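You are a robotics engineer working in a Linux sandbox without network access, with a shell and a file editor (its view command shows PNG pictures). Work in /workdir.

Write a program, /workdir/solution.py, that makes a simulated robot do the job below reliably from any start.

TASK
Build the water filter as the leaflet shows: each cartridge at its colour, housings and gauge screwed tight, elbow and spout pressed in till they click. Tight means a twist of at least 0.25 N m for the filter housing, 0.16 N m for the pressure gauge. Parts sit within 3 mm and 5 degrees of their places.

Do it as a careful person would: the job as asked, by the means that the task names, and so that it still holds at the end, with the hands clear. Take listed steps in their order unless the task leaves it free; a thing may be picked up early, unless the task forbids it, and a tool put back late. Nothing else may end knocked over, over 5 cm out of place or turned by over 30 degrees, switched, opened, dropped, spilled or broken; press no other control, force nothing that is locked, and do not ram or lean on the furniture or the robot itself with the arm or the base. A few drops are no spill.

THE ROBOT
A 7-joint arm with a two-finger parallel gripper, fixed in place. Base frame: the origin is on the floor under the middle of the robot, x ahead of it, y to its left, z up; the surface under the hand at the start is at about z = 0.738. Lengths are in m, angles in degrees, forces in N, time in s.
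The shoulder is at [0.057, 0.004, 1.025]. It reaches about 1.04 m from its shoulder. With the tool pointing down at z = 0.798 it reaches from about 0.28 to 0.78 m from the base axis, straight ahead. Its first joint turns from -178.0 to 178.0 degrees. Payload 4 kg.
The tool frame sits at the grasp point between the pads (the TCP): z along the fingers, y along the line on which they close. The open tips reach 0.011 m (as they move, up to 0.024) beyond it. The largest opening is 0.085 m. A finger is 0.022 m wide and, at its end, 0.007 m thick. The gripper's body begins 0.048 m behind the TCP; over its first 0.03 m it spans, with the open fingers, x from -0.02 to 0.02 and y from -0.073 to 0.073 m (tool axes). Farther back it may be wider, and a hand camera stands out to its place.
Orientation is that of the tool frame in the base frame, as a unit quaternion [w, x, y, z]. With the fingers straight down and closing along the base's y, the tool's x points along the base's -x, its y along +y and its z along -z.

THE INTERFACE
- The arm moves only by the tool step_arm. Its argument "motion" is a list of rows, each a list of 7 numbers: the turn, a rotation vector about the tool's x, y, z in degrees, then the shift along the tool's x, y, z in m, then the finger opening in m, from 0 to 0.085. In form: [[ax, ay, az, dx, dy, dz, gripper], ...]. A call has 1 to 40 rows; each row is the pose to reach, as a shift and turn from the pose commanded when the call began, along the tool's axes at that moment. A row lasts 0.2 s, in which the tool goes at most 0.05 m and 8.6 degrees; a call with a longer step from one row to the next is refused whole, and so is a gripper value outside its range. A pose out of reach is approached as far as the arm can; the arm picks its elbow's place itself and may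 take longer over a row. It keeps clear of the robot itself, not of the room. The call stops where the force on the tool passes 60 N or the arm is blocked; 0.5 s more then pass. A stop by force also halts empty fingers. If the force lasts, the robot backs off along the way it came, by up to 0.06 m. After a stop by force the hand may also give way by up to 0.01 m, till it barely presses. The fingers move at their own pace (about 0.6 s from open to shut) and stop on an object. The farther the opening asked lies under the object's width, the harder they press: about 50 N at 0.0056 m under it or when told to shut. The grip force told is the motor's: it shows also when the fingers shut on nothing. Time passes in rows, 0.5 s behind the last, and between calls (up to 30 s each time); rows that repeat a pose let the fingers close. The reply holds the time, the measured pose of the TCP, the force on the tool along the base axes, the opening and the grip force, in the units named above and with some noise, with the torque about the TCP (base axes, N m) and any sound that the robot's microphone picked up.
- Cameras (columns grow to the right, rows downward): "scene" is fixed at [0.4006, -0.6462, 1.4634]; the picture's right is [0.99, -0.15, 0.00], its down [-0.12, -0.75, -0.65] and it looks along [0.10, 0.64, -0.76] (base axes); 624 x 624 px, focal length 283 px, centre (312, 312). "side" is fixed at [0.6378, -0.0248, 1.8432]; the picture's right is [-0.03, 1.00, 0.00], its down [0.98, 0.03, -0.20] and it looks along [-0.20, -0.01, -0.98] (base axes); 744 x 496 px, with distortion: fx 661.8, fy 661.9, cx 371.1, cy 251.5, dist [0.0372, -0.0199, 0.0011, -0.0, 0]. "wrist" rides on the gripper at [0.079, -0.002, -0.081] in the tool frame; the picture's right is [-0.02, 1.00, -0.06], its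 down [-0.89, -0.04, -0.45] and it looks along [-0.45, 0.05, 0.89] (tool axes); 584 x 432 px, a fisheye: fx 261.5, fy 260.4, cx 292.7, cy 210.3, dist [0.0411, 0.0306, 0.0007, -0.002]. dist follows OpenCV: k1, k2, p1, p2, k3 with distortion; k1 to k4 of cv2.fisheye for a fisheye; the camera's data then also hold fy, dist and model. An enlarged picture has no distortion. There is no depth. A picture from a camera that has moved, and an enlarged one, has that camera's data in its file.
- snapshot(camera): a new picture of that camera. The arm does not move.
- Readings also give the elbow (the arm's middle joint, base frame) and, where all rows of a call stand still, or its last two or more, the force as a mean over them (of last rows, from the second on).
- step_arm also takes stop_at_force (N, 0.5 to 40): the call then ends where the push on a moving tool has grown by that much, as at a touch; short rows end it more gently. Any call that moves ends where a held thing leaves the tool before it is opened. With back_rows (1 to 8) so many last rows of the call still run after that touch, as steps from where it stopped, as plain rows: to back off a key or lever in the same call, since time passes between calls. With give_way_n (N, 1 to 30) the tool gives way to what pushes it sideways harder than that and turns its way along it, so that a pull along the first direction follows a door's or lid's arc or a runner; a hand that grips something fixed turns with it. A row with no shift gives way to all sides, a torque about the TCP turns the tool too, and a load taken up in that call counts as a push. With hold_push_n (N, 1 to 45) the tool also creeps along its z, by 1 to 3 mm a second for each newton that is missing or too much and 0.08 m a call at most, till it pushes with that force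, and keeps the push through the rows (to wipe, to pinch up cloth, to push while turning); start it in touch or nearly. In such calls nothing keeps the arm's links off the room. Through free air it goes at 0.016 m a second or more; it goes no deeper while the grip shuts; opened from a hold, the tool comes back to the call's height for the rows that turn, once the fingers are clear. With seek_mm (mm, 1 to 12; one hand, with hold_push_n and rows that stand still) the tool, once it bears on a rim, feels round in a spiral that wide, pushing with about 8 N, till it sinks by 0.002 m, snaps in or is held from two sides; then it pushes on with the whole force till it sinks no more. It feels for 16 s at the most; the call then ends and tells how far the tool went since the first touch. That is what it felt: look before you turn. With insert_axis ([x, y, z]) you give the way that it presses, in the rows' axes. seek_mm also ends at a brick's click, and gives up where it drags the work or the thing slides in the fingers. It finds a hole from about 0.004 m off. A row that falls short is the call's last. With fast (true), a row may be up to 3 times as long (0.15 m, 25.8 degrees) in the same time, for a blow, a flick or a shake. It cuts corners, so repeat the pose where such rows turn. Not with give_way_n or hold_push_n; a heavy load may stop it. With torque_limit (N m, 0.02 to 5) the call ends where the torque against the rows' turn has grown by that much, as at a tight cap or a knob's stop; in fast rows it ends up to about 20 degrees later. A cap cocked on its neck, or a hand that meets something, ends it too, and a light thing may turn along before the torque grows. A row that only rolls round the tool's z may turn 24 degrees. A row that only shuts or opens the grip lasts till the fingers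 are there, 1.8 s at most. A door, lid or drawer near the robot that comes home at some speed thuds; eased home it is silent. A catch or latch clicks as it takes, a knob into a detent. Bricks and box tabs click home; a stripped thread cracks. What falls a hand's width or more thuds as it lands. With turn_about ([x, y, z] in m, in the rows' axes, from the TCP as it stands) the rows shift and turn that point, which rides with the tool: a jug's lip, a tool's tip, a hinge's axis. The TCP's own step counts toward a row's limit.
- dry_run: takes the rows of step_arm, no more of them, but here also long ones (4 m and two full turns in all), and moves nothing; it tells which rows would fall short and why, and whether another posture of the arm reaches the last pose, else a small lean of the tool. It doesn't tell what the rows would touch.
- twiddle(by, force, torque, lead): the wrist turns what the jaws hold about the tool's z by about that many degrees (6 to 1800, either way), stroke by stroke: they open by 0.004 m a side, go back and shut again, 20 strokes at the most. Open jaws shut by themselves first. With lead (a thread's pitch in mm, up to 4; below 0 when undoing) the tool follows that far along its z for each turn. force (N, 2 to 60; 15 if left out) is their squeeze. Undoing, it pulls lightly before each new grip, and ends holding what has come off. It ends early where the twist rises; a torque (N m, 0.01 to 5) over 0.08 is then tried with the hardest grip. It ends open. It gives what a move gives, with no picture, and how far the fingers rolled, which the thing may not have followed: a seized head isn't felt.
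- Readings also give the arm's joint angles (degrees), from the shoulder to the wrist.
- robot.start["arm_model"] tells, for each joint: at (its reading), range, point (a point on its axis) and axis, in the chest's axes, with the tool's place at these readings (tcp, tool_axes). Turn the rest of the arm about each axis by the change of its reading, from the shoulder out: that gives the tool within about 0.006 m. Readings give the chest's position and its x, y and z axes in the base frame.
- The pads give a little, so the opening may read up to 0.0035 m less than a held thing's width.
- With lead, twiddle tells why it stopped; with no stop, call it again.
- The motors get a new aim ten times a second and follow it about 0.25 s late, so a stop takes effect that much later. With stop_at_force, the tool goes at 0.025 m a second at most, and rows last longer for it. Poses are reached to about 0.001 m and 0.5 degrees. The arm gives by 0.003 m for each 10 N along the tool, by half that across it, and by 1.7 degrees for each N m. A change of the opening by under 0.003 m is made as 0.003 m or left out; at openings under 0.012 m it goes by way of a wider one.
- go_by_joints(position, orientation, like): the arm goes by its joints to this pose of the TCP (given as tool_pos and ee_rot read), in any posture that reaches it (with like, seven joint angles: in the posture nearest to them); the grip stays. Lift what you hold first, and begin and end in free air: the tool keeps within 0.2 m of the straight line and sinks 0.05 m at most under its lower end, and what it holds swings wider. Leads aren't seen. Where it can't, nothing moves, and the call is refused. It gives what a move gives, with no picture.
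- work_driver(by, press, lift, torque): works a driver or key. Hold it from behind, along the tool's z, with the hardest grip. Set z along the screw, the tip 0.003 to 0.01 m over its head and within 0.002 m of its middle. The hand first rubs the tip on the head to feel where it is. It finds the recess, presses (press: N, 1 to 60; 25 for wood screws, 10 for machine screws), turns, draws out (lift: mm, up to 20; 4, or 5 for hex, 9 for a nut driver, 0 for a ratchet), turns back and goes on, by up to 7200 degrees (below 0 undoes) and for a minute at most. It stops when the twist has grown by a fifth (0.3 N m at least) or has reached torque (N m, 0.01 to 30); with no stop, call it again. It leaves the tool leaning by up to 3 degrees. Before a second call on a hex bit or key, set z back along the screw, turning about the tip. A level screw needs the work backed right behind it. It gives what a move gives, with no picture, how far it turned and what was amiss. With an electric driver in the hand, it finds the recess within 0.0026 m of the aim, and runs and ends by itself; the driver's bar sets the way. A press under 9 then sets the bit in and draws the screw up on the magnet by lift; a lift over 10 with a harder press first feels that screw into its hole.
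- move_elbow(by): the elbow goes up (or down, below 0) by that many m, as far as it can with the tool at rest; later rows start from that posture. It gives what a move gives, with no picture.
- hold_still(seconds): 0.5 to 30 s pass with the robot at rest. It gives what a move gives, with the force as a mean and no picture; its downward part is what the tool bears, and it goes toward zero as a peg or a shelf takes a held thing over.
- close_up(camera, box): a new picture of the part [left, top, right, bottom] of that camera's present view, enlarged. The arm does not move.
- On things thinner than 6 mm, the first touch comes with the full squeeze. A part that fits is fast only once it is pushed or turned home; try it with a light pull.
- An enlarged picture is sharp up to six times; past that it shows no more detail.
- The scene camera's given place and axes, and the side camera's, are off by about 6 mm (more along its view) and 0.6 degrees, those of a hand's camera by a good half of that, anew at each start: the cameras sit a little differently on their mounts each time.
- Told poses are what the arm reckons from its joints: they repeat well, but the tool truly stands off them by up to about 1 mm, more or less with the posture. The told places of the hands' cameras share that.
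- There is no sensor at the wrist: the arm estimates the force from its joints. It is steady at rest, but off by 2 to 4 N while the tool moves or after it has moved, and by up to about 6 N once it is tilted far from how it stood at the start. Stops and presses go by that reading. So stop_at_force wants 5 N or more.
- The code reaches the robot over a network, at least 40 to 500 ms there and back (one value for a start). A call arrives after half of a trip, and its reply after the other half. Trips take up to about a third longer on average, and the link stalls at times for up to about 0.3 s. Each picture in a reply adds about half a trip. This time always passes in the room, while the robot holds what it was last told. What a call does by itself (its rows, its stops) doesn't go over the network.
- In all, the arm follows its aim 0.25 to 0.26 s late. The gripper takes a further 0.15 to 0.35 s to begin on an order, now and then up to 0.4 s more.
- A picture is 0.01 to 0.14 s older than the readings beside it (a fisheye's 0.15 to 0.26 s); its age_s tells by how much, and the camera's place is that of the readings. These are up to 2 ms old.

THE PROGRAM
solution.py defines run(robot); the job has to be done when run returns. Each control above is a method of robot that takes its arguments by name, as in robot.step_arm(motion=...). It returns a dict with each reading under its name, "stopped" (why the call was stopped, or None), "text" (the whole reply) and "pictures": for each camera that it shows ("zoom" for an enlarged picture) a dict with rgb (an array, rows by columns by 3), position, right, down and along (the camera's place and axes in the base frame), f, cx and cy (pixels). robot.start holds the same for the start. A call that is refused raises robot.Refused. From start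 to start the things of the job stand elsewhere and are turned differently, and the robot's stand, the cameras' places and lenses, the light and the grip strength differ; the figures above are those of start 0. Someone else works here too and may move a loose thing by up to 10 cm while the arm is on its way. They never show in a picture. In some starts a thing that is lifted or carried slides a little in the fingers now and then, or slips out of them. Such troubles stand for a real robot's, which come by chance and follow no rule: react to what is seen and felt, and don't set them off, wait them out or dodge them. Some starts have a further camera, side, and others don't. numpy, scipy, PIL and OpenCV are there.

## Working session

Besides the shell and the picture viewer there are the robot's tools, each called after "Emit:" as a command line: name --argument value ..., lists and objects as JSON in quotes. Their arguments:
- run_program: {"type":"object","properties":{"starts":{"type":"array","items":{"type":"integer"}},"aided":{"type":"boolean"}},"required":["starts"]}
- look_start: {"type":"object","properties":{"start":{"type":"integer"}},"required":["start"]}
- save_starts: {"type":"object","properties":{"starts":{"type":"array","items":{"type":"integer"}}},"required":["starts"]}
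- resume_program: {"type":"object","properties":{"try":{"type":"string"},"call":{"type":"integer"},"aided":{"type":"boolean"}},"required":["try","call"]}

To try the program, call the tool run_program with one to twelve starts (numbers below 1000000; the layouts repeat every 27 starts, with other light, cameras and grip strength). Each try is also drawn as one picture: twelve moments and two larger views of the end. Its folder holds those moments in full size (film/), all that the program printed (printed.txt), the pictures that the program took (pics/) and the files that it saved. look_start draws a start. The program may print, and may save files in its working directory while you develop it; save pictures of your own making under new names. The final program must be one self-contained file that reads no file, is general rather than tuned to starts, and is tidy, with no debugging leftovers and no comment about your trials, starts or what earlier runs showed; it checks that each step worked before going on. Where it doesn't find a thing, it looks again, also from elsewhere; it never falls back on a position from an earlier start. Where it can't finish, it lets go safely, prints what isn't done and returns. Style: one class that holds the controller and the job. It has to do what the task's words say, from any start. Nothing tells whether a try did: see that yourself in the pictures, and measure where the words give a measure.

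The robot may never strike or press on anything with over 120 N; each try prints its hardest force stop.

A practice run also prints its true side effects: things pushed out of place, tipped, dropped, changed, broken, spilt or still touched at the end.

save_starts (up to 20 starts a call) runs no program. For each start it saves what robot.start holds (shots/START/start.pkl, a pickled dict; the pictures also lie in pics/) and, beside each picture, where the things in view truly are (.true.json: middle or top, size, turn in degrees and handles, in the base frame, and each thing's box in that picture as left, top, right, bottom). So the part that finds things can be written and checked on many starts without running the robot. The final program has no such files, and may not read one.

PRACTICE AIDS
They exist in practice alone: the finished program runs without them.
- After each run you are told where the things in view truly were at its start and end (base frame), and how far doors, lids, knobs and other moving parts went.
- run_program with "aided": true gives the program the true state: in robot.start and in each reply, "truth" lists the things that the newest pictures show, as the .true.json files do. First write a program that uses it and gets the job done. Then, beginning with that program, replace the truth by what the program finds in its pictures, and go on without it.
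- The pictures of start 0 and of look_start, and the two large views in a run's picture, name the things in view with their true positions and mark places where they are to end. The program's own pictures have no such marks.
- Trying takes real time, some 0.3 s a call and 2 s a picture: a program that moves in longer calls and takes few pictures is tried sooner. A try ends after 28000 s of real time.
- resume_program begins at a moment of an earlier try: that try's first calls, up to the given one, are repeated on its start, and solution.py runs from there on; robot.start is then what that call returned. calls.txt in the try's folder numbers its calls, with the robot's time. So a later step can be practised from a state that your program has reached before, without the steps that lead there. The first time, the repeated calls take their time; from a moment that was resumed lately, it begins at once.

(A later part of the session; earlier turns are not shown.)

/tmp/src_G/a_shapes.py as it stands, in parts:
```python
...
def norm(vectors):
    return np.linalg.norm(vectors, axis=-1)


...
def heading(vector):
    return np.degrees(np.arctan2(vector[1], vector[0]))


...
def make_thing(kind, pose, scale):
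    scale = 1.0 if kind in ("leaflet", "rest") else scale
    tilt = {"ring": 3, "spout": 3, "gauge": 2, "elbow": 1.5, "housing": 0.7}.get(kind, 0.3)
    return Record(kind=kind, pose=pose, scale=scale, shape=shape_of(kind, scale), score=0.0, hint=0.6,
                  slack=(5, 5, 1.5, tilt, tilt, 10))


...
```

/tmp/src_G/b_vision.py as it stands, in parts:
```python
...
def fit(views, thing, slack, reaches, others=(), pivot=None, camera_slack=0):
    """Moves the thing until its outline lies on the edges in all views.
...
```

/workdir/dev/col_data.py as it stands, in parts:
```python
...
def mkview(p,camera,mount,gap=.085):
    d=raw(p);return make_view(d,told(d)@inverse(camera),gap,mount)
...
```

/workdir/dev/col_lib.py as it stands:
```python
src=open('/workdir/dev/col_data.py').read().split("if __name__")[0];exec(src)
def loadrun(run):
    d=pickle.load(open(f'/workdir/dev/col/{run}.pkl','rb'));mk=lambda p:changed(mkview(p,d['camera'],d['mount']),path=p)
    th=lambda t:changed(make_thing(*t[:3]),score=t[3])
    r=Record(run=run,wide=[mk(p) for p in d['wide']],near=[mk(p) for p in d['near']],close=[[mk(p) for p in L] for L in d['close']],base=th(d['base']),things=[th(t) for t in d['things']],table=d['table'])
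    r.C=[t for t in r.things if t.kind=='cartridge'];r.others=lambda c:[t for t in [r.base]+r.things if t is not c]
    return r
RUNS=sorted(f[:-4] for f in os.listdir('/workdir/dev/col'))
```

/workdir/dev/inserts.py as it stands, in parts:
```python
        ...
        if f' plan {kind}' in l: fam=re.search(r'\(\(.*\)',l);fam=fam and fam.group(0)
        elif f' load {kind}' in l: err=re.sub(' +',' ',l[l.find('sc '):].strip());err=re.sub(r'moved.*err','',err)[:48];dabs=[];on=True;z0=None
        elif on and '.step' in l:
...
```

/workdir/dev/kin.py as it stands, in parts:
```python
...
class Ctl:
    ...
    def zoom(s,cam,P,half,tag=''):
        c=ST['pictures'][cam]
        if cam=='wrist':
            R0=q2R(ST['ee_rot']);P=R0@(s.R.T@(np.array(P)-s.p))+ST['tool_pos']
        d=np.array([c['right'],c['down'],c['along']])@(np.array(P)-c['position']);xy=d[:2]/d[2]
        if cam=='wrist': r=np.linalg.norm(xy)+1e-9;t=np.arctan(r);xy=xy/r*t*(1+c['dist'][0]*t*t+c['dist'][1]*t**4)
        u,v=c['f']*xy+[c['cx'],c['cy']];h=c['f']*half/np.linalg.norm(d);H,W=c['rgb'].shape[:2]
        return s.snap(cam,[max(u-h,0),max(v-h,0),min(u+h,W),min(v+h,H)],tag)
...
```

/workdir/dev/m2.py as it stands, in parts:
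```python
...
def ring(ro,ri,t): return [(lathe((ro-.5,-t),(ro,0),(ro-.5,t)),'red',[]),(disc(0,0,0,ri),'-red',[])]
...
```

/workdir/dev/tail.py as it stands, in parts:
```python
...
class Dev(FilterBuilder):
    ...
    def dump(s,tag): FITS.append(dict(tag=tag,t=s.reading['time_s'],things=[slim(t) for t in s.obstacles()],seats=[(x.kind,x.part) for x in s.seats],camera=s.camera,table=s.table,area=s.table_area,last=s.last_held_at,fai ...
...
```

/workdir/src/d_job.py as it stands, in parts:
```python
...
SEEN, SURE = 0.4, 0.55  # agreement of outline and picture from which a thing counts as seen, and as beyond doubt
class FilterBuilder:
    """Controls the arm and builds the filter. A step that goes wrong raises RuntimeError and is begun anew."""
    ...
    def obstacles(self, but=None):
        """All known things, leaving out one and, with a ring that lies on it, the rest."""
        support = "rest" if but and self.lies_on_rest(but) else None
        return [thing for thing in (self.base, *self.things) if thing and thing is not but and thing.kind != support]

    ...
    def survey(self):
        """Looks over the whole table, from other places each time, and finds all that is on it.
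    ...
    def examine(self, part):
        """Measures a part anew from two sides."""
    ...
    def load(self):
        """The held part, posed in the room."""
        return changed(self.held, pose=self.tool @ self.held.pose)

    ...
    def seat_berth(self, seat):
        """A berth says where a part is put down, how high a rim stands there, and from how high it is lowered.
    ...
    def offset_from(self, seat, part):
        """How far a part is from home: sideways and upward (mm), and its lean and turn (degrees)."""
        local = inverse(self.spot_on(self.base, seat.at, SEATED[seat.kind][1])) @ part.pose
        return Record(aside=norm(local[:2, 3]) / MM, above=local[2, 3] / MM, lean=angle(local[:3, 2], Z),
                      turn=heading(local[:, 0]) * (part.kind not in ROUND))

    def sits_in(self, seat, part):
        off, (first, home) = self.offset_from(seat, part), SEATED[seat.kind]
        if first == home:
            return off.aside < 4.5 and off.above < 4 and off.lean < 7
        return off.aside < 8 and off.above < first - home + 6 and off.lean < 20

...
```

View /workdir/runs/054_start1081/film.png

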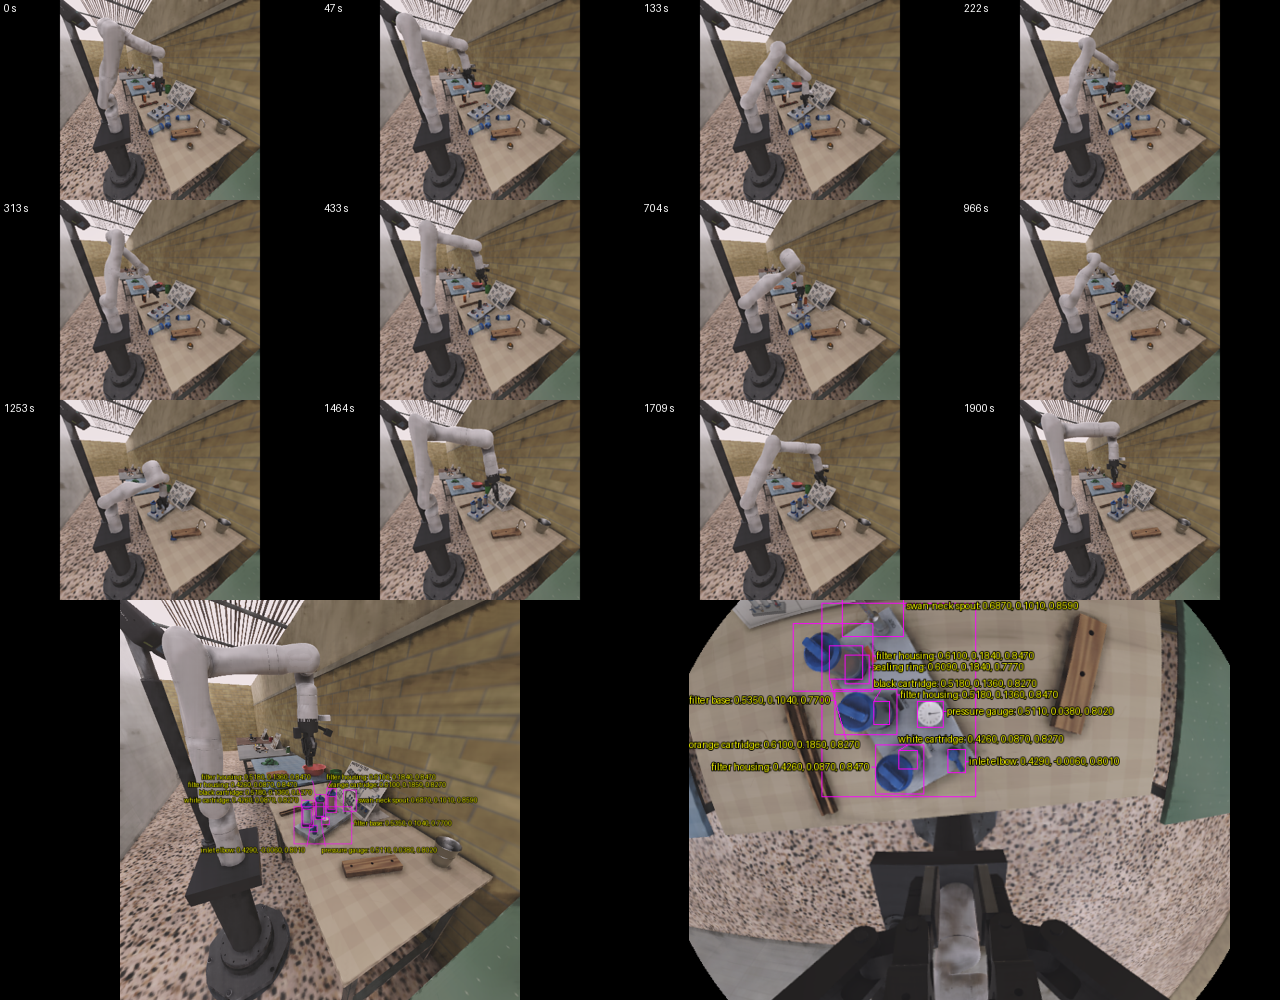

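Emit:
run_program --starts '[1097,1100,1101,1083,1086,1088]'

```text
start 1097: the program ran to its end; ended at 1631 s after 831 calls; force stops 0; side effects: none; picture: runs/055_start1097/film.png
truly, at the start (base frame, m): filter base middle [0.365, 0.374, 0.761], turned 6.0 degrees; sealing ring middle [0.207, 0.53, 0.752], turned 145.0 degrees; white cartridge middle [0.207, 0.665, 0.78], turned -26.0 degrees; sealing ring middle [0.277, 0.579, 0.752], turned 123.0 degrees; black cartridge middle [0.114, 0.49, 0.78], turned -51.0 degrees; sealing ring middle [0.355, 0.632, 0.752], turned 108.0 degrees; orange cartridge middle [0.317, 0.717, 0.78], turned 115.0 degrees; filter housing middle [0.394, 0.081, 0.759], turned 116.0 degrees; filter housing middle [0.521, 0.129, 0.759], turned -117.0 degrees; filter housing middle [0.615, 0.191, 0.759], turned 110.0 degrees; pressure gauge middle [0.553, 0.063, 0.751], turned 72.0 degrees; inlet elbow middle [0.529, -0.056, 0.74], turned -44.0 degrees; swan-neck spout middle [0.679, 0.051, 0.816], turned 35.0 degrees; leaflet middle [0.68, 0.48, 0.865], turned -47.0 degrees; fitting block middle [0.596, 0.028, 0.745], turned -55.0 degrees; seal rest middle [0.279, 0.579, 0.741], turned -55.0 degrees
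truly, at the end (base frame, m): filter base middle [0.365, 0.374, 0.761], turned 6.0 degrees; sealing ring middle [0.267, 0.397, 0.767], turned 141.0 degrees; white cartridge middle [0.267, 0.397, 0.813], turned -31.0 degrees; sealing ring middle [0.362, 0.407, 0.767], turned 114.0 degrees; black cartridge middle [0.362, 0.407, 0.813], turned -86.0 degrees; sealing ring middle [0.456, 0.416, 0.767], turned 109.0 degrees; orange cartridge middle [0.456, 0.417, 0.813], turned 91.0 degrees; filter housing middle [0.362, 0.407, 0.831], turned 111.0 degrees; filter housing middle [0.456, 0.417, 0.831], turned 68.0 degrees; filter housing middle [0.267, 0.397, 0.831], turned 114.0 degrees; pressure gauge middle [0.322, 0.326, 0.789], turned 146.0 degrees; inlet elbow middle [0.237, 0.318, 0.788], turned 6.0 degrees; swan-neck spout middle [0.493, 0.319, 0.842], turned 5.0 degrees; fitting block middle [0.596, 0.028, 0.745], turned -55.0 degrees
The housing is tight at 1.09 N m.
The housing is tight at 0.66 N m.
The housing is tight at 0.68 N m.
The gauge is tight at 0.81 N m.
The elbow clicked.
The spout clicked.
The filter is built.

start 1100: the program ran to its end; ended at 1677 s after 850 calls; force stops 0; side effects: none; picture: runs/055_start1100/film.png
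truly, at the start (base frame, m): filter base middle [0.531, 0.146, 0.773], turned -116.0 degrees; sealing ring middle [0.517, 0.426, 0.76], turned 71.0 degrees; white cartridge middle [0.626, 0.472, 0.793], turned -13.0 degrees; sealing ring middle [0.599, 0.398, 0.76], turned -129.0 degrees; black cartridge middle [0.399, 0.498, 0.793], turned -92.0 degrees; sealing ring middle [0.681, 0.37, 0.76], turned 71.0 degrees; orange cartridge middle [0.379, 0.41, 0.793], turned 5.0 degrees; filter housing middle [0.424, -0.079, 0.771], turned 70.0 degrees; filter housing middle [0.562, -0.091, 0.771], turned 61.0 degrees; filter housing middle [0.7, -0.041, 0.771], turned -175.0 degrees; pressure gauge middle [0.697, -0.335, 0.762], turned -75.0 degrees; inlet elbow middle [0.523, -0.316, 0.75], turned 153.0 degrees; swan-neck spout middle [0.738, -0.23, 0.831], turned 28.0 degrees; seal rest middle [0.599, 0.398, 0.75], turned -109.0 degrees
truly, at the end (base frame, m): filter base middle [0.531, 0.147, 0.773], turned -116.0 degrees; sealing ring middle [0.563, 0.132, 0.779], turned 32.0 degrees; white cartridge middle [0.608, 0.222, 0.828], turned -96.0 degrees; sealing ring middle [0.608, 0.222, 0.779], turned -131.0 degrees; black cartridge middle [0.564, 0.131, 0.828], turned -126.0 degrees; sealing ring middle [0.519, 0.038, 0.779], turned 110.0 degrees; orange cartridge middle [0.519, 0.039, 0.828], turned -49.0 degrees; filter housing middle [0.519, 0.039, 0.848], turned -170.0 degrees; filter housing middle [0.608, 0.223, 0.848], turned 73.0 degrees; filter housing middle [0.563, 0.131, 0.848], turned 73.0 degrees; pressure gauge middle [0.512, 0.212, 0.803], turned -158.0 degrees; inlet elbow middle [0.552, 0.294, 0.802], turned -116.0 degrees; swan-neck spout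 middle [0.41, 0.061, 0.859], turned -117.0 degrees
The housing is tight at 0.56 N m.
The housing is tight at 0.65 N m.
The housing is tight at 0.58 N m.
The gauge is tight at 0.76 N m.
The elbow clicked.
The spout clicked.
The filter is built.

start 1101: the program ran to its end; ended at 1745 s after 794 calls; force stops 0; side effects: none; picture: runs/055_start1101/film.png
truly, at the start (base frame, m): filter base middle [0.485, 0.086, 0.761], turned 104.0 degrees; sealing ring middle [0.343, 0.256, 0.749], turned 89.0 degrees; white cartridge middle [0.356, 0.366, 0.781], turned -136.0 degrees; sealing ring middle [0.428, 0.281, 0.749], turned 124.0 degrees; black cartridge middle [0.5, 0.398, 0.781], turned -63.0 degrees; sealing ring middle [0.524, 0.31, 0.749], turned -75.0 degrees; orange cartridge middle [0.646, 0.462, 0.781], turned 126.0 degrees; filter housing middle [0.439, -0.147, 0.759], turned -163.0 degrees; filter housing middle [0.554, -0.195, 0.759], turned -150.0 degrees; filter housing middle [0.727, -0.183, 0.759], turned -179.0 degrees; pressure gauge middle [0.578, -0.371, 0.751], turned -94.0 degrees; inlet elbow middle [0.512, -0.356, 0.739], turned -177.0 degrees; swan-neck spout middle [0.661, -0.311, 0.817], turned -1.0 degrees; seal rest middle [0.431, 0.282, 0.74], turned -74.0 degrees
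truly, at the end (base frame, m): filter base middle [0.484, 0.087, 0.761], turned 105.0 degrees; sealing ring middle [0.427, 0.173, 0.767], turned 97.0 degrees; white cartridge middle [0.475, -0.016, 0.814], turned 177.0 degrees; sealing ring middle [0.476, -0.016, 0.767], turned 115.0 degrees; black cartridge middle [0.451, 0.078, 0.814], turned -89.0 degrees; sealing ring middle [0.451, 0.078, 0.767], turned -109.0 degrees; orange cartridge middle [0.427, 0.172, 0.814], turned -104.0 degrees; filter housing middle [0.476, -0.016, 0.833], turned 68.0 degrees; filter housing middle [0.427, 0.172, 0.833], turned -55.0 degrees; filter housing middle [0.451, 0.078, 0.833], turned 54.0 degrees; pressure gauge middle [0.539, 0.05, 0.79], turned -26.0 degrees; inlet elbow middle [0.561, -0.034, 0.789], turned 105.0 degrees; swan-neck spout middle [0.52, 0.225, 0.844], turned 105.0 degrees
The housing is tight at 0.87 N m.
The housing is tight at 1.16 N m.
The housing is tight at 0.68 N m.
The gauge is tight at 0.60 N m.
The elbow clicked.
The spout clicked.
The filter is built.

start 1083: the program ran to its end; ended at 2008 s after 943 calls; force stops 0; side effects: none; picture: runs/055_start1083/film.png
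truly, at the start (base frame, m): filter base middle [0.487, 0.219, 0.768], turned 140.0 degrees; sealing ring middle [0.357, 0.471, 0.754], turned -89.0 degrees; white cartridge middle [0.47, 0.585, 0.79], turned -81.0 degrees; sealing ring middle [0.447, 0.472, 0.754], turned 117.0 degrees; black cartridge middle [0.641, 0.568, 0.79], turned -19.0 degrees; sealing ring middle [0.531, 0.479, 0.754], turned 86.0 degrees; orange cartridge middle [0.36, 0.577, 0.79], turned 178.0 degrees; filter housing middle [0.491, -0.008, 0.766], turned 112.0 degrees; filter housing middle [0.647, 0.018, 0.766], turned 89.0 degrees; filter housing middle [0.899, 0.052, 0.766], turned 24.0 degrees; pressure gauge middle [0.598, -0.202, 0.757], turned -173.0 degrees; inlet elbow middle [0.53, -0.222, 0.744], turned 69.0 degrees; swan-neck spout middle [0.689, -0.158, 0.83], turned 6.0 degrees; seal rest middle [0.445, 0.473, 0.744], turned -88.0 degrees
truly, at the end (base frame, m): filter base middle [0.486, 0.218, 0.768], turned 141.0 degrees; sealing ring middle [0.546, 0.121, 0.775], turned -119.0 degrees; white cartridge middle [0.546, 0.122, 0.827], turned -117.0 degrees; sealing ring middle [0.463, 0.188, 0.775], turned 101.0 degrees; black cartridge middle [0.463, 0.188, 0.827], turned 158.0 degrees; sealing ring middle [0.38, 0.255, 0.775], turned 88.0 degrees; orange cartridge middle [0.379, 0.256, 0.827], turned 157.0 degrees; filter housing middle [0.546, 0.121, 0.847], turned 59.0 degrees; filter housing middle [0.463, 0.188, 0.847], turned 70.0 degrees; filter housing middle [0.38, 0.256, 0.847], turned -67.0 degrees; pressure gauge middle [0.558, 0.221, 0.8], turned -141.0 degrees; inlet elbow middle [0.633, 0.161, 0.799], turned 141.0 degrees; swan-neck spout middle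 [0.427, 0.363, 0.859], turned 141.0 degrees
Setback: the ring doesn't stay in its seat
The housing is tight at 1.35 N m.
The housing is tight at 1.38 N m.
The housing is tight at 0.75 N m.
The gauge is tight at 0.83 N m.
The elbow clicked.
The spout clicked.
The filter is built.

start 1086: the program ran to its end; ended at 1703 s after 822 calls; force stops 0; side effects: none; picture: runs/055_start1086/film.png
truly, at the start (base frame, m): filter base middle [0.635, 0.146, 0.773], turned 116.0 degrees; sealing ring middle [0.507, 0.395, 0.761], turned 68.0 degrees; white cartridge middle [0.542, 0.46, 0.794], turned 46.0 degrees; sealing ring middle [0.598, 0.39, 0.761], turned -93.0 degrees; black cartridge middle [0.621, -0.086, 0.794], turned 43.0 degrees; sealing ring middle [0.689, 0.379, 0.761], turned -69.0 degrees; orange cartridge middle [0.398, 0.422, 0.794], turned -164.0 degrees; filter housing middle [0.498, -0.08, 0.771], turned 155.0 degrees; filter housing middle [0.682, 0.478, 0.81], turned -58.0 degrees; filter housing middle [0.767, -0.069, 0.771], turned 65.0 degrees; pressure gauge middle [0.697, -0.284, 0.763], turned 13.0 degrees; inlet elbow middle [0.564, -0.239, 0.75], turned -76.0 degrees; swan-neck spout middle [0.706, -0.194, 0.833], turned 10.0 degrees; seal rest middle [0.601, 0.388, 0.751], turned -95.0 degrees
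truly, at the end (base frame, m): filter base middle [0.634, 0.146, 0.773], turned 116.0 degrees; sealing ring middle [0.601, 0.129, 0.78], turned 47.0 degrees; white cartridge middle [0.647, 0.037, 0.83], turned -6.0 degrees; sealing ring middle [0.648, 0.037, 0.78], turned -106.0 degrees; black cartridge middle [0.602, 0.13, 0.83], turned 54.0 degrees; sealing ring middle [0.556, 0.223, 0.78], turned -4.0 degrees; orange cartridge middle [0.556, 0.223, 0.83], turned 170.0 degrees; filter housing middle [0.647, 0.037, 0.85], turned -150.0 degrees; filter housing middle [0.602, 0.13, 0.85], turned -70.0 degrees; filter housing middle [0.556, 0.224, 0.85], turned 120.0 degrees; pressure gauge middle [0.699, 0.12, 0.804], turned -179.0 degrees; inlet elbow middle [0.74, 0.036, 0.803], turned 116.0 degrees; swan-neck spout middle [0.642, 0.298, 0.861], turned 115.0 degrees
The housing is tight at 0.59 N m.
The housing is tight at 1.08 N m.
The housing is tight at 0.55 N m.
The gauge is tight at 0.66 N m.
The elbow clicked.
The spout clicked.
The filter is built.

start 1088: the program ran to its end; ended at 1591 s after 809 calls; force stops 0; side effects: none; picture: runs/055_start1088/film.png
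truly, at the start (base frame, m): filter base middle [0.561, 0.225, 0.772], turned 0.0 degrees; sealing ring middle [0.4, 0.461, 0.76], turned 92.0 degrees; white cartridge middle [0.452, 0.002, 0.792], turned -46.0 degrees; sealing ring middle [0.498, 0.463, 0.76], turned 91.0 degrees; black cartridge middle [0.524, 0.56, 0.792], turned 60.0 degrees; sealing ring middle [0.587, 0.463, 0.76], turned -85.0 degrees; orange cartridge middle [0.581, 0.526, 0.792], turned -175.0 degrees; filter housing middle [0.359, 0.538, 0.808], turned -126.0 degrees; filter housing middle [0.57, 0.033, 0.77], turned 149.0 degrees; filter housing middle [0.713, 0.02, 0.77], turned 148.0 degrees; pressure gauge middle [0.644, -0.162, 0.756], turned 155.0 degrees; inlet elbow middle [0.514, -0.252, 0.749], turned 107.0 degrees; swan-neck spout middle [0.681, -0.137, 0.829], turned 11.0 degrees; seal rest middle [0.498, 0.463, 0.75], turned -90.0 degrees
truly, at the end (base frame, m): filter base middle [0.561, 0.225, 0.772], turned 0.0 degrees; sealing ring middle [0.461, 0.26, 0.778], turned 74.0 degrees; white cartridge middle [0.461, 0.26, 0.826], turned -12.0 degrees; sealing ring middle [0.561, 0.26, 0.778], turned 106.0 degrees; black cartridge middle [0.56, 0.26, 0.826], turned -154.0 degrees; sealing ring middle [0.661, 0.26, 0.778], turned -25.0 degrees; orange cartridge middle [0.661, 0.261, 0.826], turned -154.0 degrees; filter housing middle [0.561, 0.26, 0.845], turned -3.0 degrees; filter housing middle [0.461, 0.26, 0.845], turned 78.0 degrees; filter housing middle [0.661, 0.261, 0.845], turned 66.0 degrees; pressure gauge middle [0.511, 0.18, 0.802], turned 179.0 degrees; inlet elbow middle [0.422, 0.18, 0.801], turned 0.0 degrees; swan-neck spout middle [0.689, 0.155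, 0.856], turned 1.0 degrees; fitting block middle [0.592, -0.123, 0.755], turned -79.0 degrees
The housing is tight at 0.91 N m.
The housing is tight at 0.83 N m.
The housing is tight at 0.50 N m.
The gauge is tight at 0.69 N m.
The elbow clicked.
The spout clicked.
The filter is built.
```

```bash
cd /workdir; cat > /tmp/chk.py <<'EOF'
import numpy as np
# base xyz,yaw | white, black, orange | 3 rings | 3 housings | gauge | elbow,yaw | spout,yaw   (mm)
D={
1073:"531 146 773 -116|608 222 828 563 131 828 518 40 828|562 131 779 607 222 779 517 38 779|518 39 848 608 222 848 563 130 848|512 212 803|553 294 802 -117|408 61 859 -116",
1080:"478 36 767 -24|403 108 820 493 67 820 582 27 820|582 27 773 403 107 773 493 67 773|492 67 839 403 107 839 582 27 839|415 15 796|335 51 795 -24|565 -79 850 -24",
1081:"535 104 770 28|426 87 827 518 136 827 610 185 827|609 184 777 425 88 777 517 136 777|426 87 847 610 184 847 518 136 847|511 38 802|429 -6 801 29|687 101 859 28",
1082:"499 120 770 -8|408 167 822 504 154 822 599 140 822|599 140 776 503 153 776 407 168 776|408 167 841 503 154 841 599 140 841|445 84 799|359 96 798 -8|611 35 852 -8",
1093:"564 79 765 -5|469 121 818 567 113 818 665 106 818|469 121 771 567 113 771 665 106 771|665 105 838 567 113 838 469 121 838|512 39 794|424 46 793 -5|684 0 848 -6",
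1096:"596 96 760 -9|507 145 813 602 129 813 697 114 813|506 146 767 602 130 767 697 114 767|507 145 832 602 130 832 697 114 832|542 61 789|457 75 788 -9|707 9 842 -11",
1097:"365 374 761 6|267 397 813 362 407 813 456 417 813|267 397 767 362 407 767 456 416 767|362 407 831 456 417 831 267 397 831|322 326 789|237 318 788 6|493 319 842 5",
1100:"531 147 773 -116|608 222 828 564 131 828 519 39 828|563 132 779 608 222 779 519 38 779|519 39 848 608 223 848 563 131 848|512 212 803|552 294 802 -116|410 61 859 -117",
1101:"484 87 761 105|475 -16 814 451 78 814 427 172 814|427 173 767 476 -16 767 451 78 767|476 -16 833 427 172 833 451 78 833|539 50 790|561 -34 789 105|520 225 844 105",
1083:"486 218 768 141|546 122 827 463 188 827 379 256 827|546 121 775 463 188 775 380 255 775|546 121 847 463 188 847 380 256 847|558 221 800|633 161 799 141|427 363 859 141",
1086:"634 146 773 116|647 37 830 602 130 830 556 223 830|601 129 780 648 37 780 556 223 780|647 37 850 602 130 850 556 224 850|699 120 804|740 36 803 116|642 298 861 115",
1088:"561 225 772 0|461 260 826 560 260 826 661 261 826|461 260 778 561 260 778 661 260 778|561 260 845 461 260 845 661 261 845|511 180 802|422 180 801 0|689 155 856 1"}
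for n,t in D.items():
    b,c,r,h,g,e,s=[np.array(x.split(),float) for x in t.split('|')]
    c,r,h=[x.reshape(3,3) for x in (c,r,h)]
    a=np.radians(b[3]);R=np.array([[np.cos(a),-np.sin(a),0],[np.sin(a),np.cos(a),0],[0,0,1]])
    L=lambda p:(p-b[:3])@R
    H=L(h);H=H[H[:,0].argsort()];k=(H[2,0]-H[0,0])/200;Rg=L(r);Rg=Rg[Rg[:,0].argsort()]
    B=lambda z:np.array([(x,35,z-29.8) for x in (-100,0,100)])*k
    err=lambda p,q:np.linalg.norm(np.atleast_2d(p-q),axis=1).max()
    E=[err(Rg,B(36)),err(L(c),B(84)),err(H,B(37.2+65.5)),err(L(g),np.array([-50,-45.2,39.7+19.5-29.8])*k),err(L(e[:3]),np.array([-128-11.6,-45.2,35.5+22.3-29.8])*k),err(L(s[:3]),np.array([128,-45.2-25.7,33.1+79-29.8])*k)]
    print(n,'scale %.2f'%k,'ring/cart/hous/gauge/elbow/spout mm',np.round(E,1),'yaw',e[3]-b[3],s[3]-b[3])
EOF
python /tmp/chk.py; cat dev/sheet.py; grep -n "snapshot" runs/055_start1083/calls.txt | awk '{print $2}' | tr '\n' ' '
```

```text
1073 scale 1.02 ring/cart/hous/gauge/elbow/spout mm [1.6 1.4 0.8 0.1 1.1 2.3] yaw -1.0 0.0
1080 scale 0.98 ring/cart/hous/gauge/elbow/spout mm [1.1 1.1 0.9 0.5 0.6 2.5] yaw 0.0 0.0
1081 scale 1.04 ring/cart/hous/gauge/elbow/spout mm [1.4 0.7 1.5 1.4 1.9 3.4] yaw 1.0 0.0
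1082 scale 0.96 ring/cart/hous/gauge/elbow/spout mm [1.7 0.7 1.1 0.8 1.2 2.7] yaw 0.0 0.0
1093 scale 0.98 ring/cart/hous/gauge/elbow/spout mm [1.3 1.3 1.6 0.9 1.  2.6] yaw 0.0 -1.0
1096 scale 0.96 ring/cart/hous/gauge/elbow/spout mm [2.  1.3 2.1 0.9 1.5 2.8] yaw 0.0 -2.0
1097 scale 0.95 ring/cart/hous/gauge/elbow/spout mm [1.  0.7 0.9 0.4 0.9 2.9] yaw 0.0 -1.0
1100 scale 1.02 ring/cart/hous/gauge/elbow/spout mm [1.6 1.2 0.9 1.2 1.5 2.4] yaw 0.0 -1.0
1101 scale 0.97 ring/cart/hous/gauge/elbow/spout mm [1.4 1.4 1.5 1.5 1.7 3.5] yaw 0.0 0.0
1083 scale 1.07 ring/cart/hous/gauge/elbow/spout mm [1.5 1.5 1.5 1.1 1.3 3. ] yaw 0.0 0.0
1086 scale 1.04 ring/cart/hous/gauge/elbow/spout mm [1.3 1.  1.4 0.4 0.9 2.4] yaw 0.0 -1.0
1088 scale 1.00 ring/cart/hous/gauge/elbow/spout mm [0.2 1.  1.  0.6 1.2 1.9] yaw 0.0 1.0
# ./py dev/sheet.py RUN t0 t1 [size] : contact sheet of the zoom pictures between two robot times
import sys,glob,cv2,numpy as np
d=glob.glob(f'/workdir/runs/*start{sys.argv[1]}' if '_' not in sys.argv[1] else f'/workdir/runs/{sys.argv[1]}');d=sorted(d)[-1];t0,t1=map(float,sys.argv[2:4]);k=int(sys.argv[4]) if len(sys.argv)>4 else 150
P=sorted((int(p.split('/')[-1].split('_')[0]),p) for p in glob.glob(d+'/pics/*zoom.png'));I=[]
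T=dict(zip([n for n,_ in P],[float(l.split()[1]) for l in open(d+'/calls.txt') if 'close_up' in l]))
for n,p in P:
    if t0<=T[n]<=t1:
        im=cv2.resize(cv2.imread(p),(k,k),interpolation=cv2.INTER_AREA)
        for w,c in((3,(0,0,0)),(1,(0,255,255))): cv2.putText(im,f'{n} {T[n]:.0f}s',(2,12),0,.4,c,w)
        I.append(im)
c=1200//k;I+=[I[0]*0]*(-len(I)%c);cv2.imwrite('/tmp/a.png',np.vstack([np.hstack(I[i:i+c]) for i in range(0,len(I),c)]));print(len(I))
19.4 23.9 28.1 34.8 38.4 42.6 46.1 49.7 54.9 58.8 63.1 67.9 477.2 481.5 487.5 492.0 497.9 503.1 508.4 511.9 517.0 521.1 527.1 533.8 1029.4 1033.6 1037.9 
```

```bash
cd /workdir && python - <<'EOF'
import json,glob,numpy as np
S=[]
for d in sorted(glob.glob('shots/*'))[:60]:
    T={}
    for f in glob.glob(d+'/**/*.true.json',recursive=True):
        j=json.load(open(f));j=j if isinstance(j,list) else next(v for v in j.values() if isinstance(v,list))
        for x in j: T[x['name']]=x
    if 'swan-neck spout' in T and 'filter base' in T: S.append(np.array(T['swan-neck spout']['size'])*320/T['filter base']['size'][0])
print(len(S),np.mean(S,0).round(1),np.std(S,0).round(1))
EOF
sed -i 's/^    print(n,.*/    print(n,"spout local",np.round(L(s[:3])\/k+(0,0,29.8),1))/' /tmp/chk.py; python /tmp/chk.py; ./py dev/sheet.py 055_start1083 150 470 150 && cp /tmp/a.png dev/sheet.png
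```

```text
60 [ 18.   69.4 156.8] [0.3 0.3 0.3]
1073 spout local [127.8 -71.9 114.1]
1080 spout local [128.8 -71.1 114.5]
1081 spout local [127.7 -71.2 115.4]
1082 spout local [127.3 -71.1 114.8]
1093 spout local [128.6 -69.4 114.2]
1096 spout local [128.  -71.2 115. ]
1097 spout local [127.9 -71.6 115. ]
1100 spout local [127.5 -69.5 114. ]
1101 spout local [127.6 -72.6 115.2]
1083 spout local [128.2 -70.6 114.9]
1086 spout local [128.  -71.  114.4]
1088 spout local [128.  -70.  113.8]
32
```

View /workdir/dev/sheet.png

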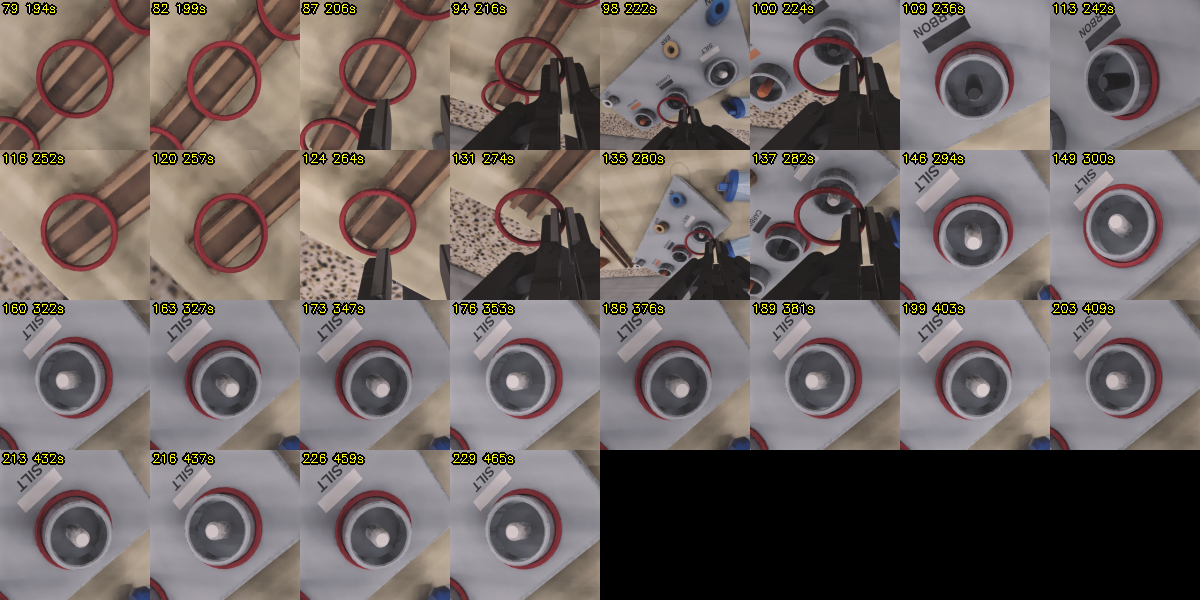

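```bash
cd /workdir && for d in runs/053_start{1043,1032,1056,1076,1079} runs/027_start{28,29,35,37,51}; do grep -B4 "CONFIRM spout" $d/log.txt | grep -v '\.go_b\|\.step' | grep "exam spout\|CONFIRM\|refit base" | sed 's/moved.*err/err/' | cut -c8-120 | tr '\n' '|'; echo; done; grep -h "exam spout" runs/027_start{28,29,35,51}/log.txt | sed 's/moved.*err/err/' | cut -c1-100 | head -12; grep -B8 -A1 "HEARD snap" runs/053_start1079/log.txt | tail -10 | cut -c1-140; cat dev/replay.py
```

```text
  #45 exam spout sc 0.85 err [-0.3  0.6 -2.0] tilt 0.0/0 yaw 5.2/5.0|  #47 refit base sc 0.77 err [-0.4  0.4  0.6] tilt 0.1/0 yaw 6.1/6.0|CONFIRM spout (128, -45.2) {'aside': 0.4, 'above': 0.4, 'lean': 0.1, 'turn': -0.9} True|
  #40 exam spout sc 0.79 err [ 0.4 -0.2 -0.7] tilt 0.1/0 yaw 117.0/117.0|  #42 refit base sc 0.81 err [-0.0  0.5  0.8] tilt 0.1/0 yaw 116.2/116.0|CONFIRM spout (128, -45.2) {'aside': 0.2, 'above': 1.2, 'lean': 0.1, 'turn': 0.8} True|
  #40 exam spout sc 0.81 err [ 1.1  0.7 -2.1] tilt 0.1/0 yaw 140.9/141.0|  #42 refit base sc 0.83 err [ 1.2  0.2 -0.2] tilt 0.0/0 yaw 140.2/140.0|CONFIRM spout (128, -45.2) {'aside': 0.3, 'above': 1.0, 'lean': 0.1, 'turn': 0.7} True|
  #44 exam spout sc 0.81 err [-0.3  0.3 -1.8] tilt 0.1/0 yaw -89.3/-89.0|  #46 refit base sc 0.78 err [-0.2 -0.6 -0.3] tilt 0.1/0 yaw -89.1/-89.0|CONFIRM spout (128, -45.2) {'aside': 0.6, 'above': 1.3, 'lean': 0.2, 'turn': -0.2} True|
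  #40 exam spout sc 0.81 err [-0.4  0.9 -1.3] tilt 0.0/0 yaw 108.1/108.0|  #42 refit base sc 0.80 err [0.4 0.4 0.6] tilt 0.1/0 yaw 108.1/108.0|CONFIRM spout (128, -45.2) {'aside': 0.3, 'above': 1.2, 'lean': 0.0, 'turn': -0.1} True|
  #133 exam spout sc 0.77 err [ 0.1 -0.1 -2.5] tilt 0.2/0 yaw 28.6/29.0|  #135 refit base sc 0.82 err [ 0.7 -0.3  0.5] tilt 0.1/0 yaw 28.6/29.0|CONFIRM spout (128, -45.2) {'aside': 0.9, 'above': 1.0, 'lean': 0.3, 'turn': 0.1} True|
  #122 exam spout sc 0.84 err [-0.3  0.8 -2.1] tilt 0.2/0 yaw -10.0/-10.0|  #124 refit base sc 0.83 err [0.4 0.5 1.2] tilt 0.0/0 yaw -8.6/-9.0|CONFIRM spout (128, -45.2) {'aside': 0.8, 'above': -0.3, 'lean': 0.2, 'turn': -1.4} True|
  #116 exam spout sc 0.77 err [ 0.2  0.1 -1.7] tilt 0.1/0 yaw -0.3/0.0|  #118 refit base sc 0.80 err [-0.1  0.6 -0.1] tilt 0.1/0 yaw -0.1/0.0|CONFIRM spout (128, -45.2) {'aside': 0.2, 'above': 0.6, 'lean': 0.1, 'turn': -0.3} True|
  #133 exam spout sc 0.80 err [ 0.1  0.3 -1.7] tilt 0.1/0 yaw 99.1/99.0|  #135 refit base sc 0.79 err [-0.2  0.1  0.8] tilt 0.1/0 yaw 99.3/99.0|CONFIRM spout (128, -45.2) {'aside': 0.3, 'above': 1.0, 'lean': 0.2, 'turn': -0.2} True|
  #123 exam spout sc 0.82 err [-0.6  1.1 -0.5] tilt 0.1/0 yaw -88.4/-89.0|  #125 refit base sc 0.81 err [-0.8  0.1  1.1] tilt 0.1/0 yaw -89.3/-89.0|CONFIRM spout (128, -45.2) {'aside': 0.6, 'above': 1.0, 'lean': 0.1, 'turn': 0.9} True|
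1459.3   #123 exam spout sc 0.81 err [ 0.3 -0.3 -0.9] tilt 5.7/6 yaw -12.0/-12.0
1507.4   #129 exam spout sc 0.78 err [-0.2  0.2 -2.0] tilt 1.6/2 yaw 28.4/28.0
1557.1   #133 exam spout sc 0.77 err [ 0.1 -0.1 -2.5] tilt 0.2/0 yaw 28.6/29.0
1511.8   #112 exam spout sc 0.84 err [ 0.3  0.8 -0.7] tilt 4.3/4 yaw -13.0/-13.0
1565.2   #118 exam spout sc 0.80 err [ 0.2 -0.2 -1.2] tilt 1.6/2 yaw -8.9/-9.0
1614.2   #122 exam spout sc 0.84 err [-0.3  0.8 -2.1] tilt 0.2/0 yaw -10.0/-10.0
1468.9   #106 exam spout sc 0.78 err [ 0.0  0.8 -1.3] tilt 5.8/6 yaw 10.8/11.0
1517.4   #112 exam spout sc 0.78 err [ 0.1  0.2 -2.2] tilt 1.5/2 yaw 0.7/1.0
1566.4   #116 exam spout sc 0.77 err [ 0.2  0.1 -1.7] tilt 0.1/0 yaw -0.3/0.0
1420.0   #113 exam spout sc 0.77 err [-1.1  0.9 -0.6] tilt 4.1/4 yaw 10.3/10.0
1464.7   #119 exam spout sc 0.85 err [-0.5  0.2 -0.5] tilt 1.6/2 yaw -88.2/-88.0
1500.5   #123 exam spout sc 0.82 err [-0.6  1.1 -0.5] tilt 0.1/0 yaw -88.4/-89.0
 591.3     .step [0.0 0.0 0.0 0.0 0.0 0.0 0.0]  p [585.1 314.2 927.9] F [-0.8 -2.3  1.7] Tz 0.44 g 9.5   
 592.2     .step [-0.5 -1.5 -1.0  2.4  0.1 -2.0  0.0]  p [582.8 314.2 928.8] F [-0.5 -2.1  0.4] Tz 0.34 g 9.5   
 594.2     .step [ 0.0  0.0  0.0  0.8 -0.0  1.8  0.0]  p [582.4 313.8 927.9] F [-0.9 -2.0  2.8] Tz 0.34 g 9.5   
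 595.1     .step [ 0.0  0.0  0.0  0.9 -0.0  1.8  0.0]  p [582.3 313.8 927.9] F [-1.2 -2.3  5.7] Tz 0.34 g 9.5   
 596.0     .step [ 0.0  0.0  0.0  0.9 -0.0  1.8  0.0]  p [582.3 313.8 927.8] F [-1.9 -2.7  8.3] Tz 0.33 g 9.5   
 596.9     .step [ 0.0  0.0  0.0  1.0 -0.1  1.7  0.0]  p [582.3 313.9 927.8] F [-2.5 -3.2 11.1] Tz 0.33 g 9.5   
 597.9     .step [ 0.0  0.0  0.0  1.1 -0.1  1.7  0.0]  p [582.4 314.0 927.7] F [-3.2 -3.6 13.9] Tz 0.33 g 9.5   
 598.7     .step [ 0.0  0.0  0.0  1.1 -0.1  1.7  0.0]  p [582.6 313.9 927.6] F [-3.3 -3.1 16.1] Tz 0.33 g 9.5   
 599.6     .step [ 0.0  0.0  0.0  1.1 -0.0  1.7  0.0]  p [581.5 313.1 926.5] F [-5.5 -4.1 17.1] Tz 0.26 g 9.5 HEARD snap  
 600.4     .step [ -0.1  -0.6   0.0  -5.3  -0.0 -10.7   0.0]  p [581.4 313.0 926.5] F [ 0.0 -0.1  1.0] Tz 0.25 g 9.5   
# exact replay of a run's first survey on its recorded pictures
exec(open('/workdir/dev/col_lib.py').read())
class Replay(FilterBuilder):
    def __init__(s,run,camera=None):
        n=run.split('start')[1];d=raw(f'/workdir/runs/{run}/pics/000_wrist.png');s.P=pics(run);s.k=0;s.all=[]
        if os.path.exists(f'/workdir/shots/{n}/start.pkl'): start=pickle.load(open(f'/workdir/shots/{n}/start.pkl','rb'))
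        else:
            eye=shift((*SHOULDER[:2],.738+.45))@turn(Z,40)@shift(.55*X)@turn(Y,-15)@turn(X,180);cam=inverse(eye)@told(raw(s.P[0]));cam[:3,3]=(.08,0,-.081)
            T=told(d)@inverse(cam);start={'pictures':{'wrist':d},'finger_gap':.085,'tool_pos':T[:3,3],'ee_rot':np.roll(Rotation.from_matrix(T[:3,:3]).as_quat(),1)}
        super().__init__(Record(start=start,Refused=KeyError))
    def set_fingers(s,o): pass
    def travel(s,g): pass
    def picture(s,points=None,of_load=False):
        p=s.P[s.k];s.k+=1;assert ('zoom' in p)==(points is not None),p
        v=mkview(p,s.camera,s.mount);v.raw=raw(p);s.all.append(v);return v
```

```bash
cd /workdir && python - <<'EOF'
import cv2,glob,numpy as np
I=[]
for s in (1101,1088,1083):
    P=sorted(glob.glob(f'runs/055_start{s}/pics/*zoom.png'),key=lambda p:int(p.split('/')[-1].split('_')[0]))[-3:-1]
    I.append(np.vstack([cv2.resize(cv2.imread(p),(480,480),interpolation=cv2.INTER_AREA) for p in P]))
cv2.imwrite('dev/sheet.png',np.hstack(I))
EOF
```

```text
(no output)
```

View /workdir/dev/sheet.png

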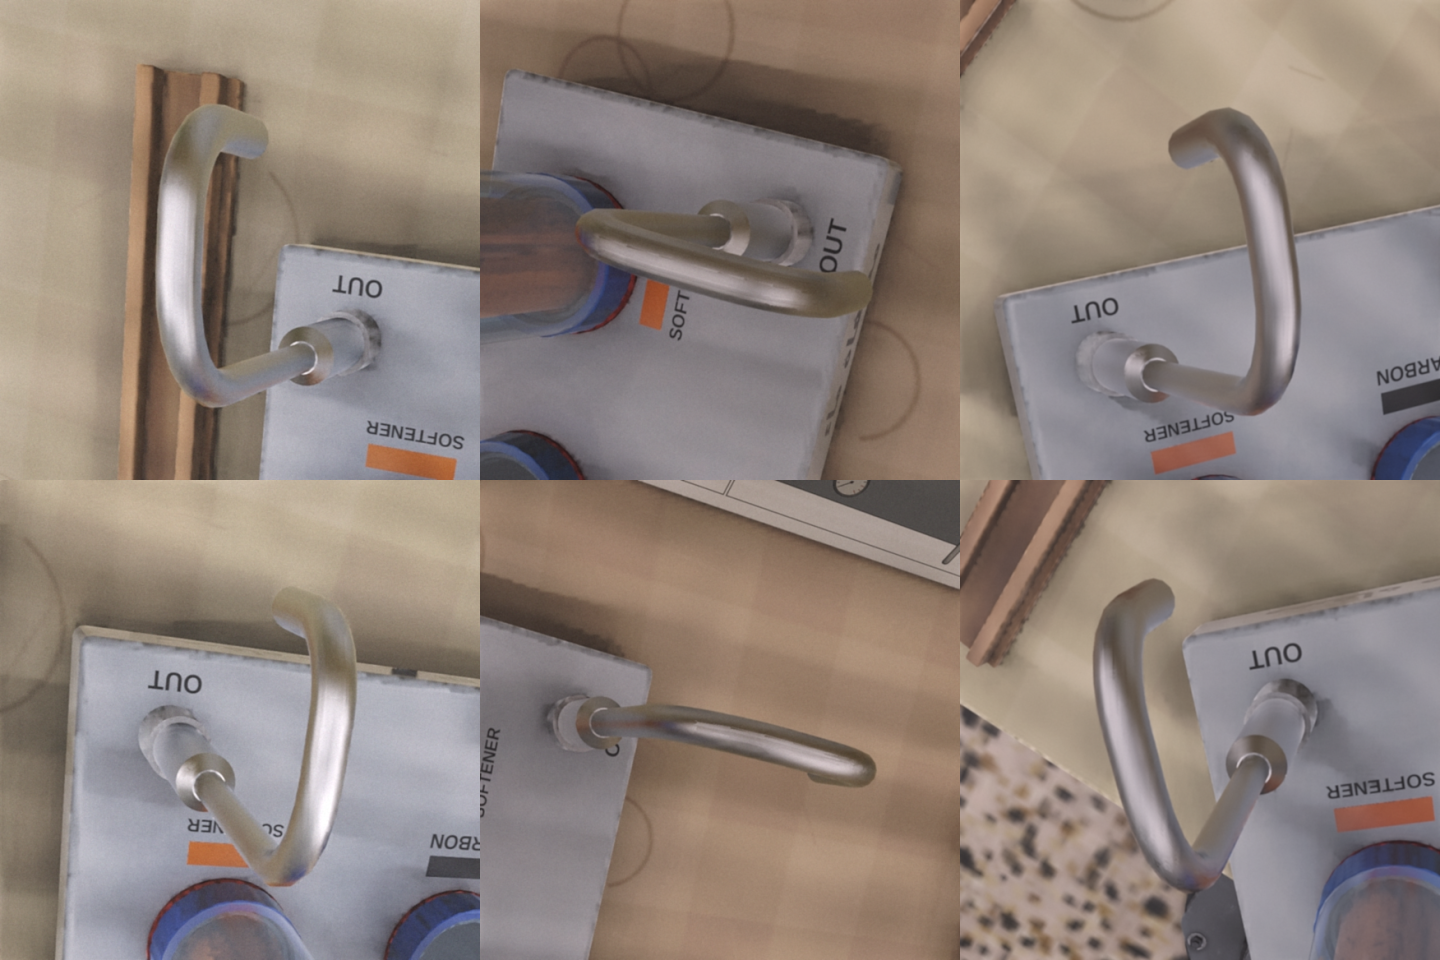

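```bash
cd /workdir && cat > dev/s1083.py <<'EOF'
exec(open('/workdir/dev/replay.py').read())
np.set_printoptions(precision=2,suppress=True,linewidth=200)
run='055_start1083'
class R(Replay):
    def feel_table_height(s): return .7361
if not os.path.exists('/tmp/s1083.pkl'):
    r=R(run);r.survey();pickle.dump({k:v for k,v in vars(r).items() if k not in('robot','all','lens')},open('/tmp/s1083.pkl','wb'))
j=FilterBuilder.__new__(FilterBuilder);vars(j).update(pickle.load(open('/tmp/s1083.pkl','rb')))
def Vw(n,gap=.085):
    p=glob.glob(f'/workdir/runs/{run}/pics/{n:03d}_*.png')[0];v=mkview(p,j.camera,j.mount,gap);v.raw=raw(p);return v
print('base',j.base.pose[:3,3]*1e3,heading(j.base.pose[:,0]),j.base.scale,j.base.score,j.mount[:3,3]*1e3)
for n in (98,135):
    b=fit([Vw(n,.007)],j.base,(4,4,.7,.1,.1,2),(10,7,5,3,2,1.5,1),j.obstacles(but=j.base));print(n,b.score,(b.pose-j.base.pose)[:3,3]*1e3)
    if b.score>SURE: j.base.pose=b.pose
I=[]
for k,ns in [(0,(109,113))]+[(1,x) for x in ((146,149),(160,163),(173,176),(186,189),(226,229))]:
    seat=j.seats[k];ring=make_thing('ring',j.seat_berth(seat).pose,j.base.scale);views=[Vw(n,.014 if ns[0]<150 else 0) for n in ns]
    j.look_round=lambda p:views;j.examine(ring)
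    print(ns,round(ring.score,2),{a:round(float(b),1) for a,b in vars(j.offset_from(seat,ring)).items()},j.sits_in(seat,ring))
    flat=make_thing('ring',j.seat_berth(seat).pose,j.base.scale);f=fit(views,flat,(3,3,2,3,3,10),(3,2,1.5,1),j.obstacles())
    print('    flat',round(f.score,2),{a:round(float(b),1) for a,b in vars(j.offset_from(seat,f)).items()})
EOF
time ./py dev/s1083.py; grep -n "def settle" -A32 src/b_vision.py; grep -n "def doubt" -A8 src/b_vision.py
```

```text
base [487.07 219.63 736.3 ] 140.29141022416036 1.070868488725781 0.5084826877373969 [-5.74 -5.18 -2.99]
98 0.6277681034688323 [ 1.08  3.15 -0.29]
135 0.5876394924241198 [ 0.78 -0.86 -0.27]
(109, 113) 0.61 {'aside': 0.4, 'above': 0.9, 'lean': 0.6, 'turn': 0.0} True
    flat 0.6 {'aside': 0.3, 'above': 0.9, 'lean': 0.8, 'turn': 0.0}
(146, 149) 0.55 {'aside': 0.4, 'above': 8.4, 'lean': 16.9, 'turn': 0.0} False
    flat 0.33 {'aside': 0.9, 'above': 3.1, 'lean': 1.1, 'turn': -0.0}
(160, 163) 0.63 {'aside': 1.1, 'above': 0.4, 'lean': 10.0, 'turn': -0.0} False
    flat 0.57 {'aside': 0.2, 'above': 1.7, 'lean': 0.7, 'turn': 0.0}
(173, 176) 0.61 {'aside': 1.1, 'above': -0.0, 'lean': 10.4, 'turn': -0.0} False
    flat 0.58 {'aside': 0.2, 'above': 1.5, 'lean': 0.7, 'turn': -0.0}
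(186, 189) 0.65 {'aside': 1.1, 'above': 0.1, 'lean': 8.6, 'turn': -0.0} False
    flat 0.6 {'aside': 0.3, 'above': 1.4, 'lean': 0.4, 'turn': 0.0}
(226, 229) 0.62 {'aside': 1.1, 'above': 0.0, 'lean': 9.9, 'turn': -0.0} False
    flat 0.58 {'aside': 0.3, 'above': 1.5, 'lean': 0.8, 'turn': 0.0}
309:def settle(views, guesses, others):
310-    """Fits each guess in the views that show it best; gives the distinct results, the most credible first."""
311-    fitted = []
312-    for guess in guesses:
313-        chosen = best_views(views, guess, others)
314-        for spin in (0, 45, 90, 135) if guess.kind == "housing" else (0,):
315-            thing = fit(chosen, changed(guess, pose=guess.pose @ turn(Z, spin)), guess.slack, (7, 5, 3, 2, 1.5), others)
316-            thing.score *= min(1, np.mean([visibility(view, thing, others) for view in chosen[:2]]) / 0.25)
317-            fitted.append(thing)
318-    return distinct(sorted(fitted, key=doubt))
319-
320-
321-def doubt(thing):
322-    return -thing.score * np.sqrt(thing.hint)
323-
324-
325-def distinct(things):
326-    """Leaves out the things that overlap one before them."""
327-    kept = []
328-    for thing in things:
329-        if is_possible(thing, kept) and all(norm(middle_of(thing) - middle_of(other)) > 0.03 for other in kept):
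330-            kept.append(thing)
331-    return kept
332-
333-
334-def colour_at(views, points):
335-    """How blue and how light the pictures are at these points."""
336-    def in_view(view):
337-        colours = sample(view.colours, project(view, points))
338-        return 2 * np.median(tint(colours, "blue")), np.log(np.median(tint(colours, "light")) + 0.02)
339-    return np.median([in_view(view) for view in views], axis=0)
340-
341-
321:def doubt(thing):
322-    return -thing.score * np.sqrt(thing.hint)
323-
324-
325-def distinct(things):
326-    """Leaves out the things that overlap one before them."""
327-    kept = []
328-    for thing in things:
329-        if is_possible(thing, kept) and all(norm(middle_of(thing) - middle_of(other)) > 0.03 for other in kept):
real	2m0.769s
user	1m58.402s
sys	0m0.715s
```

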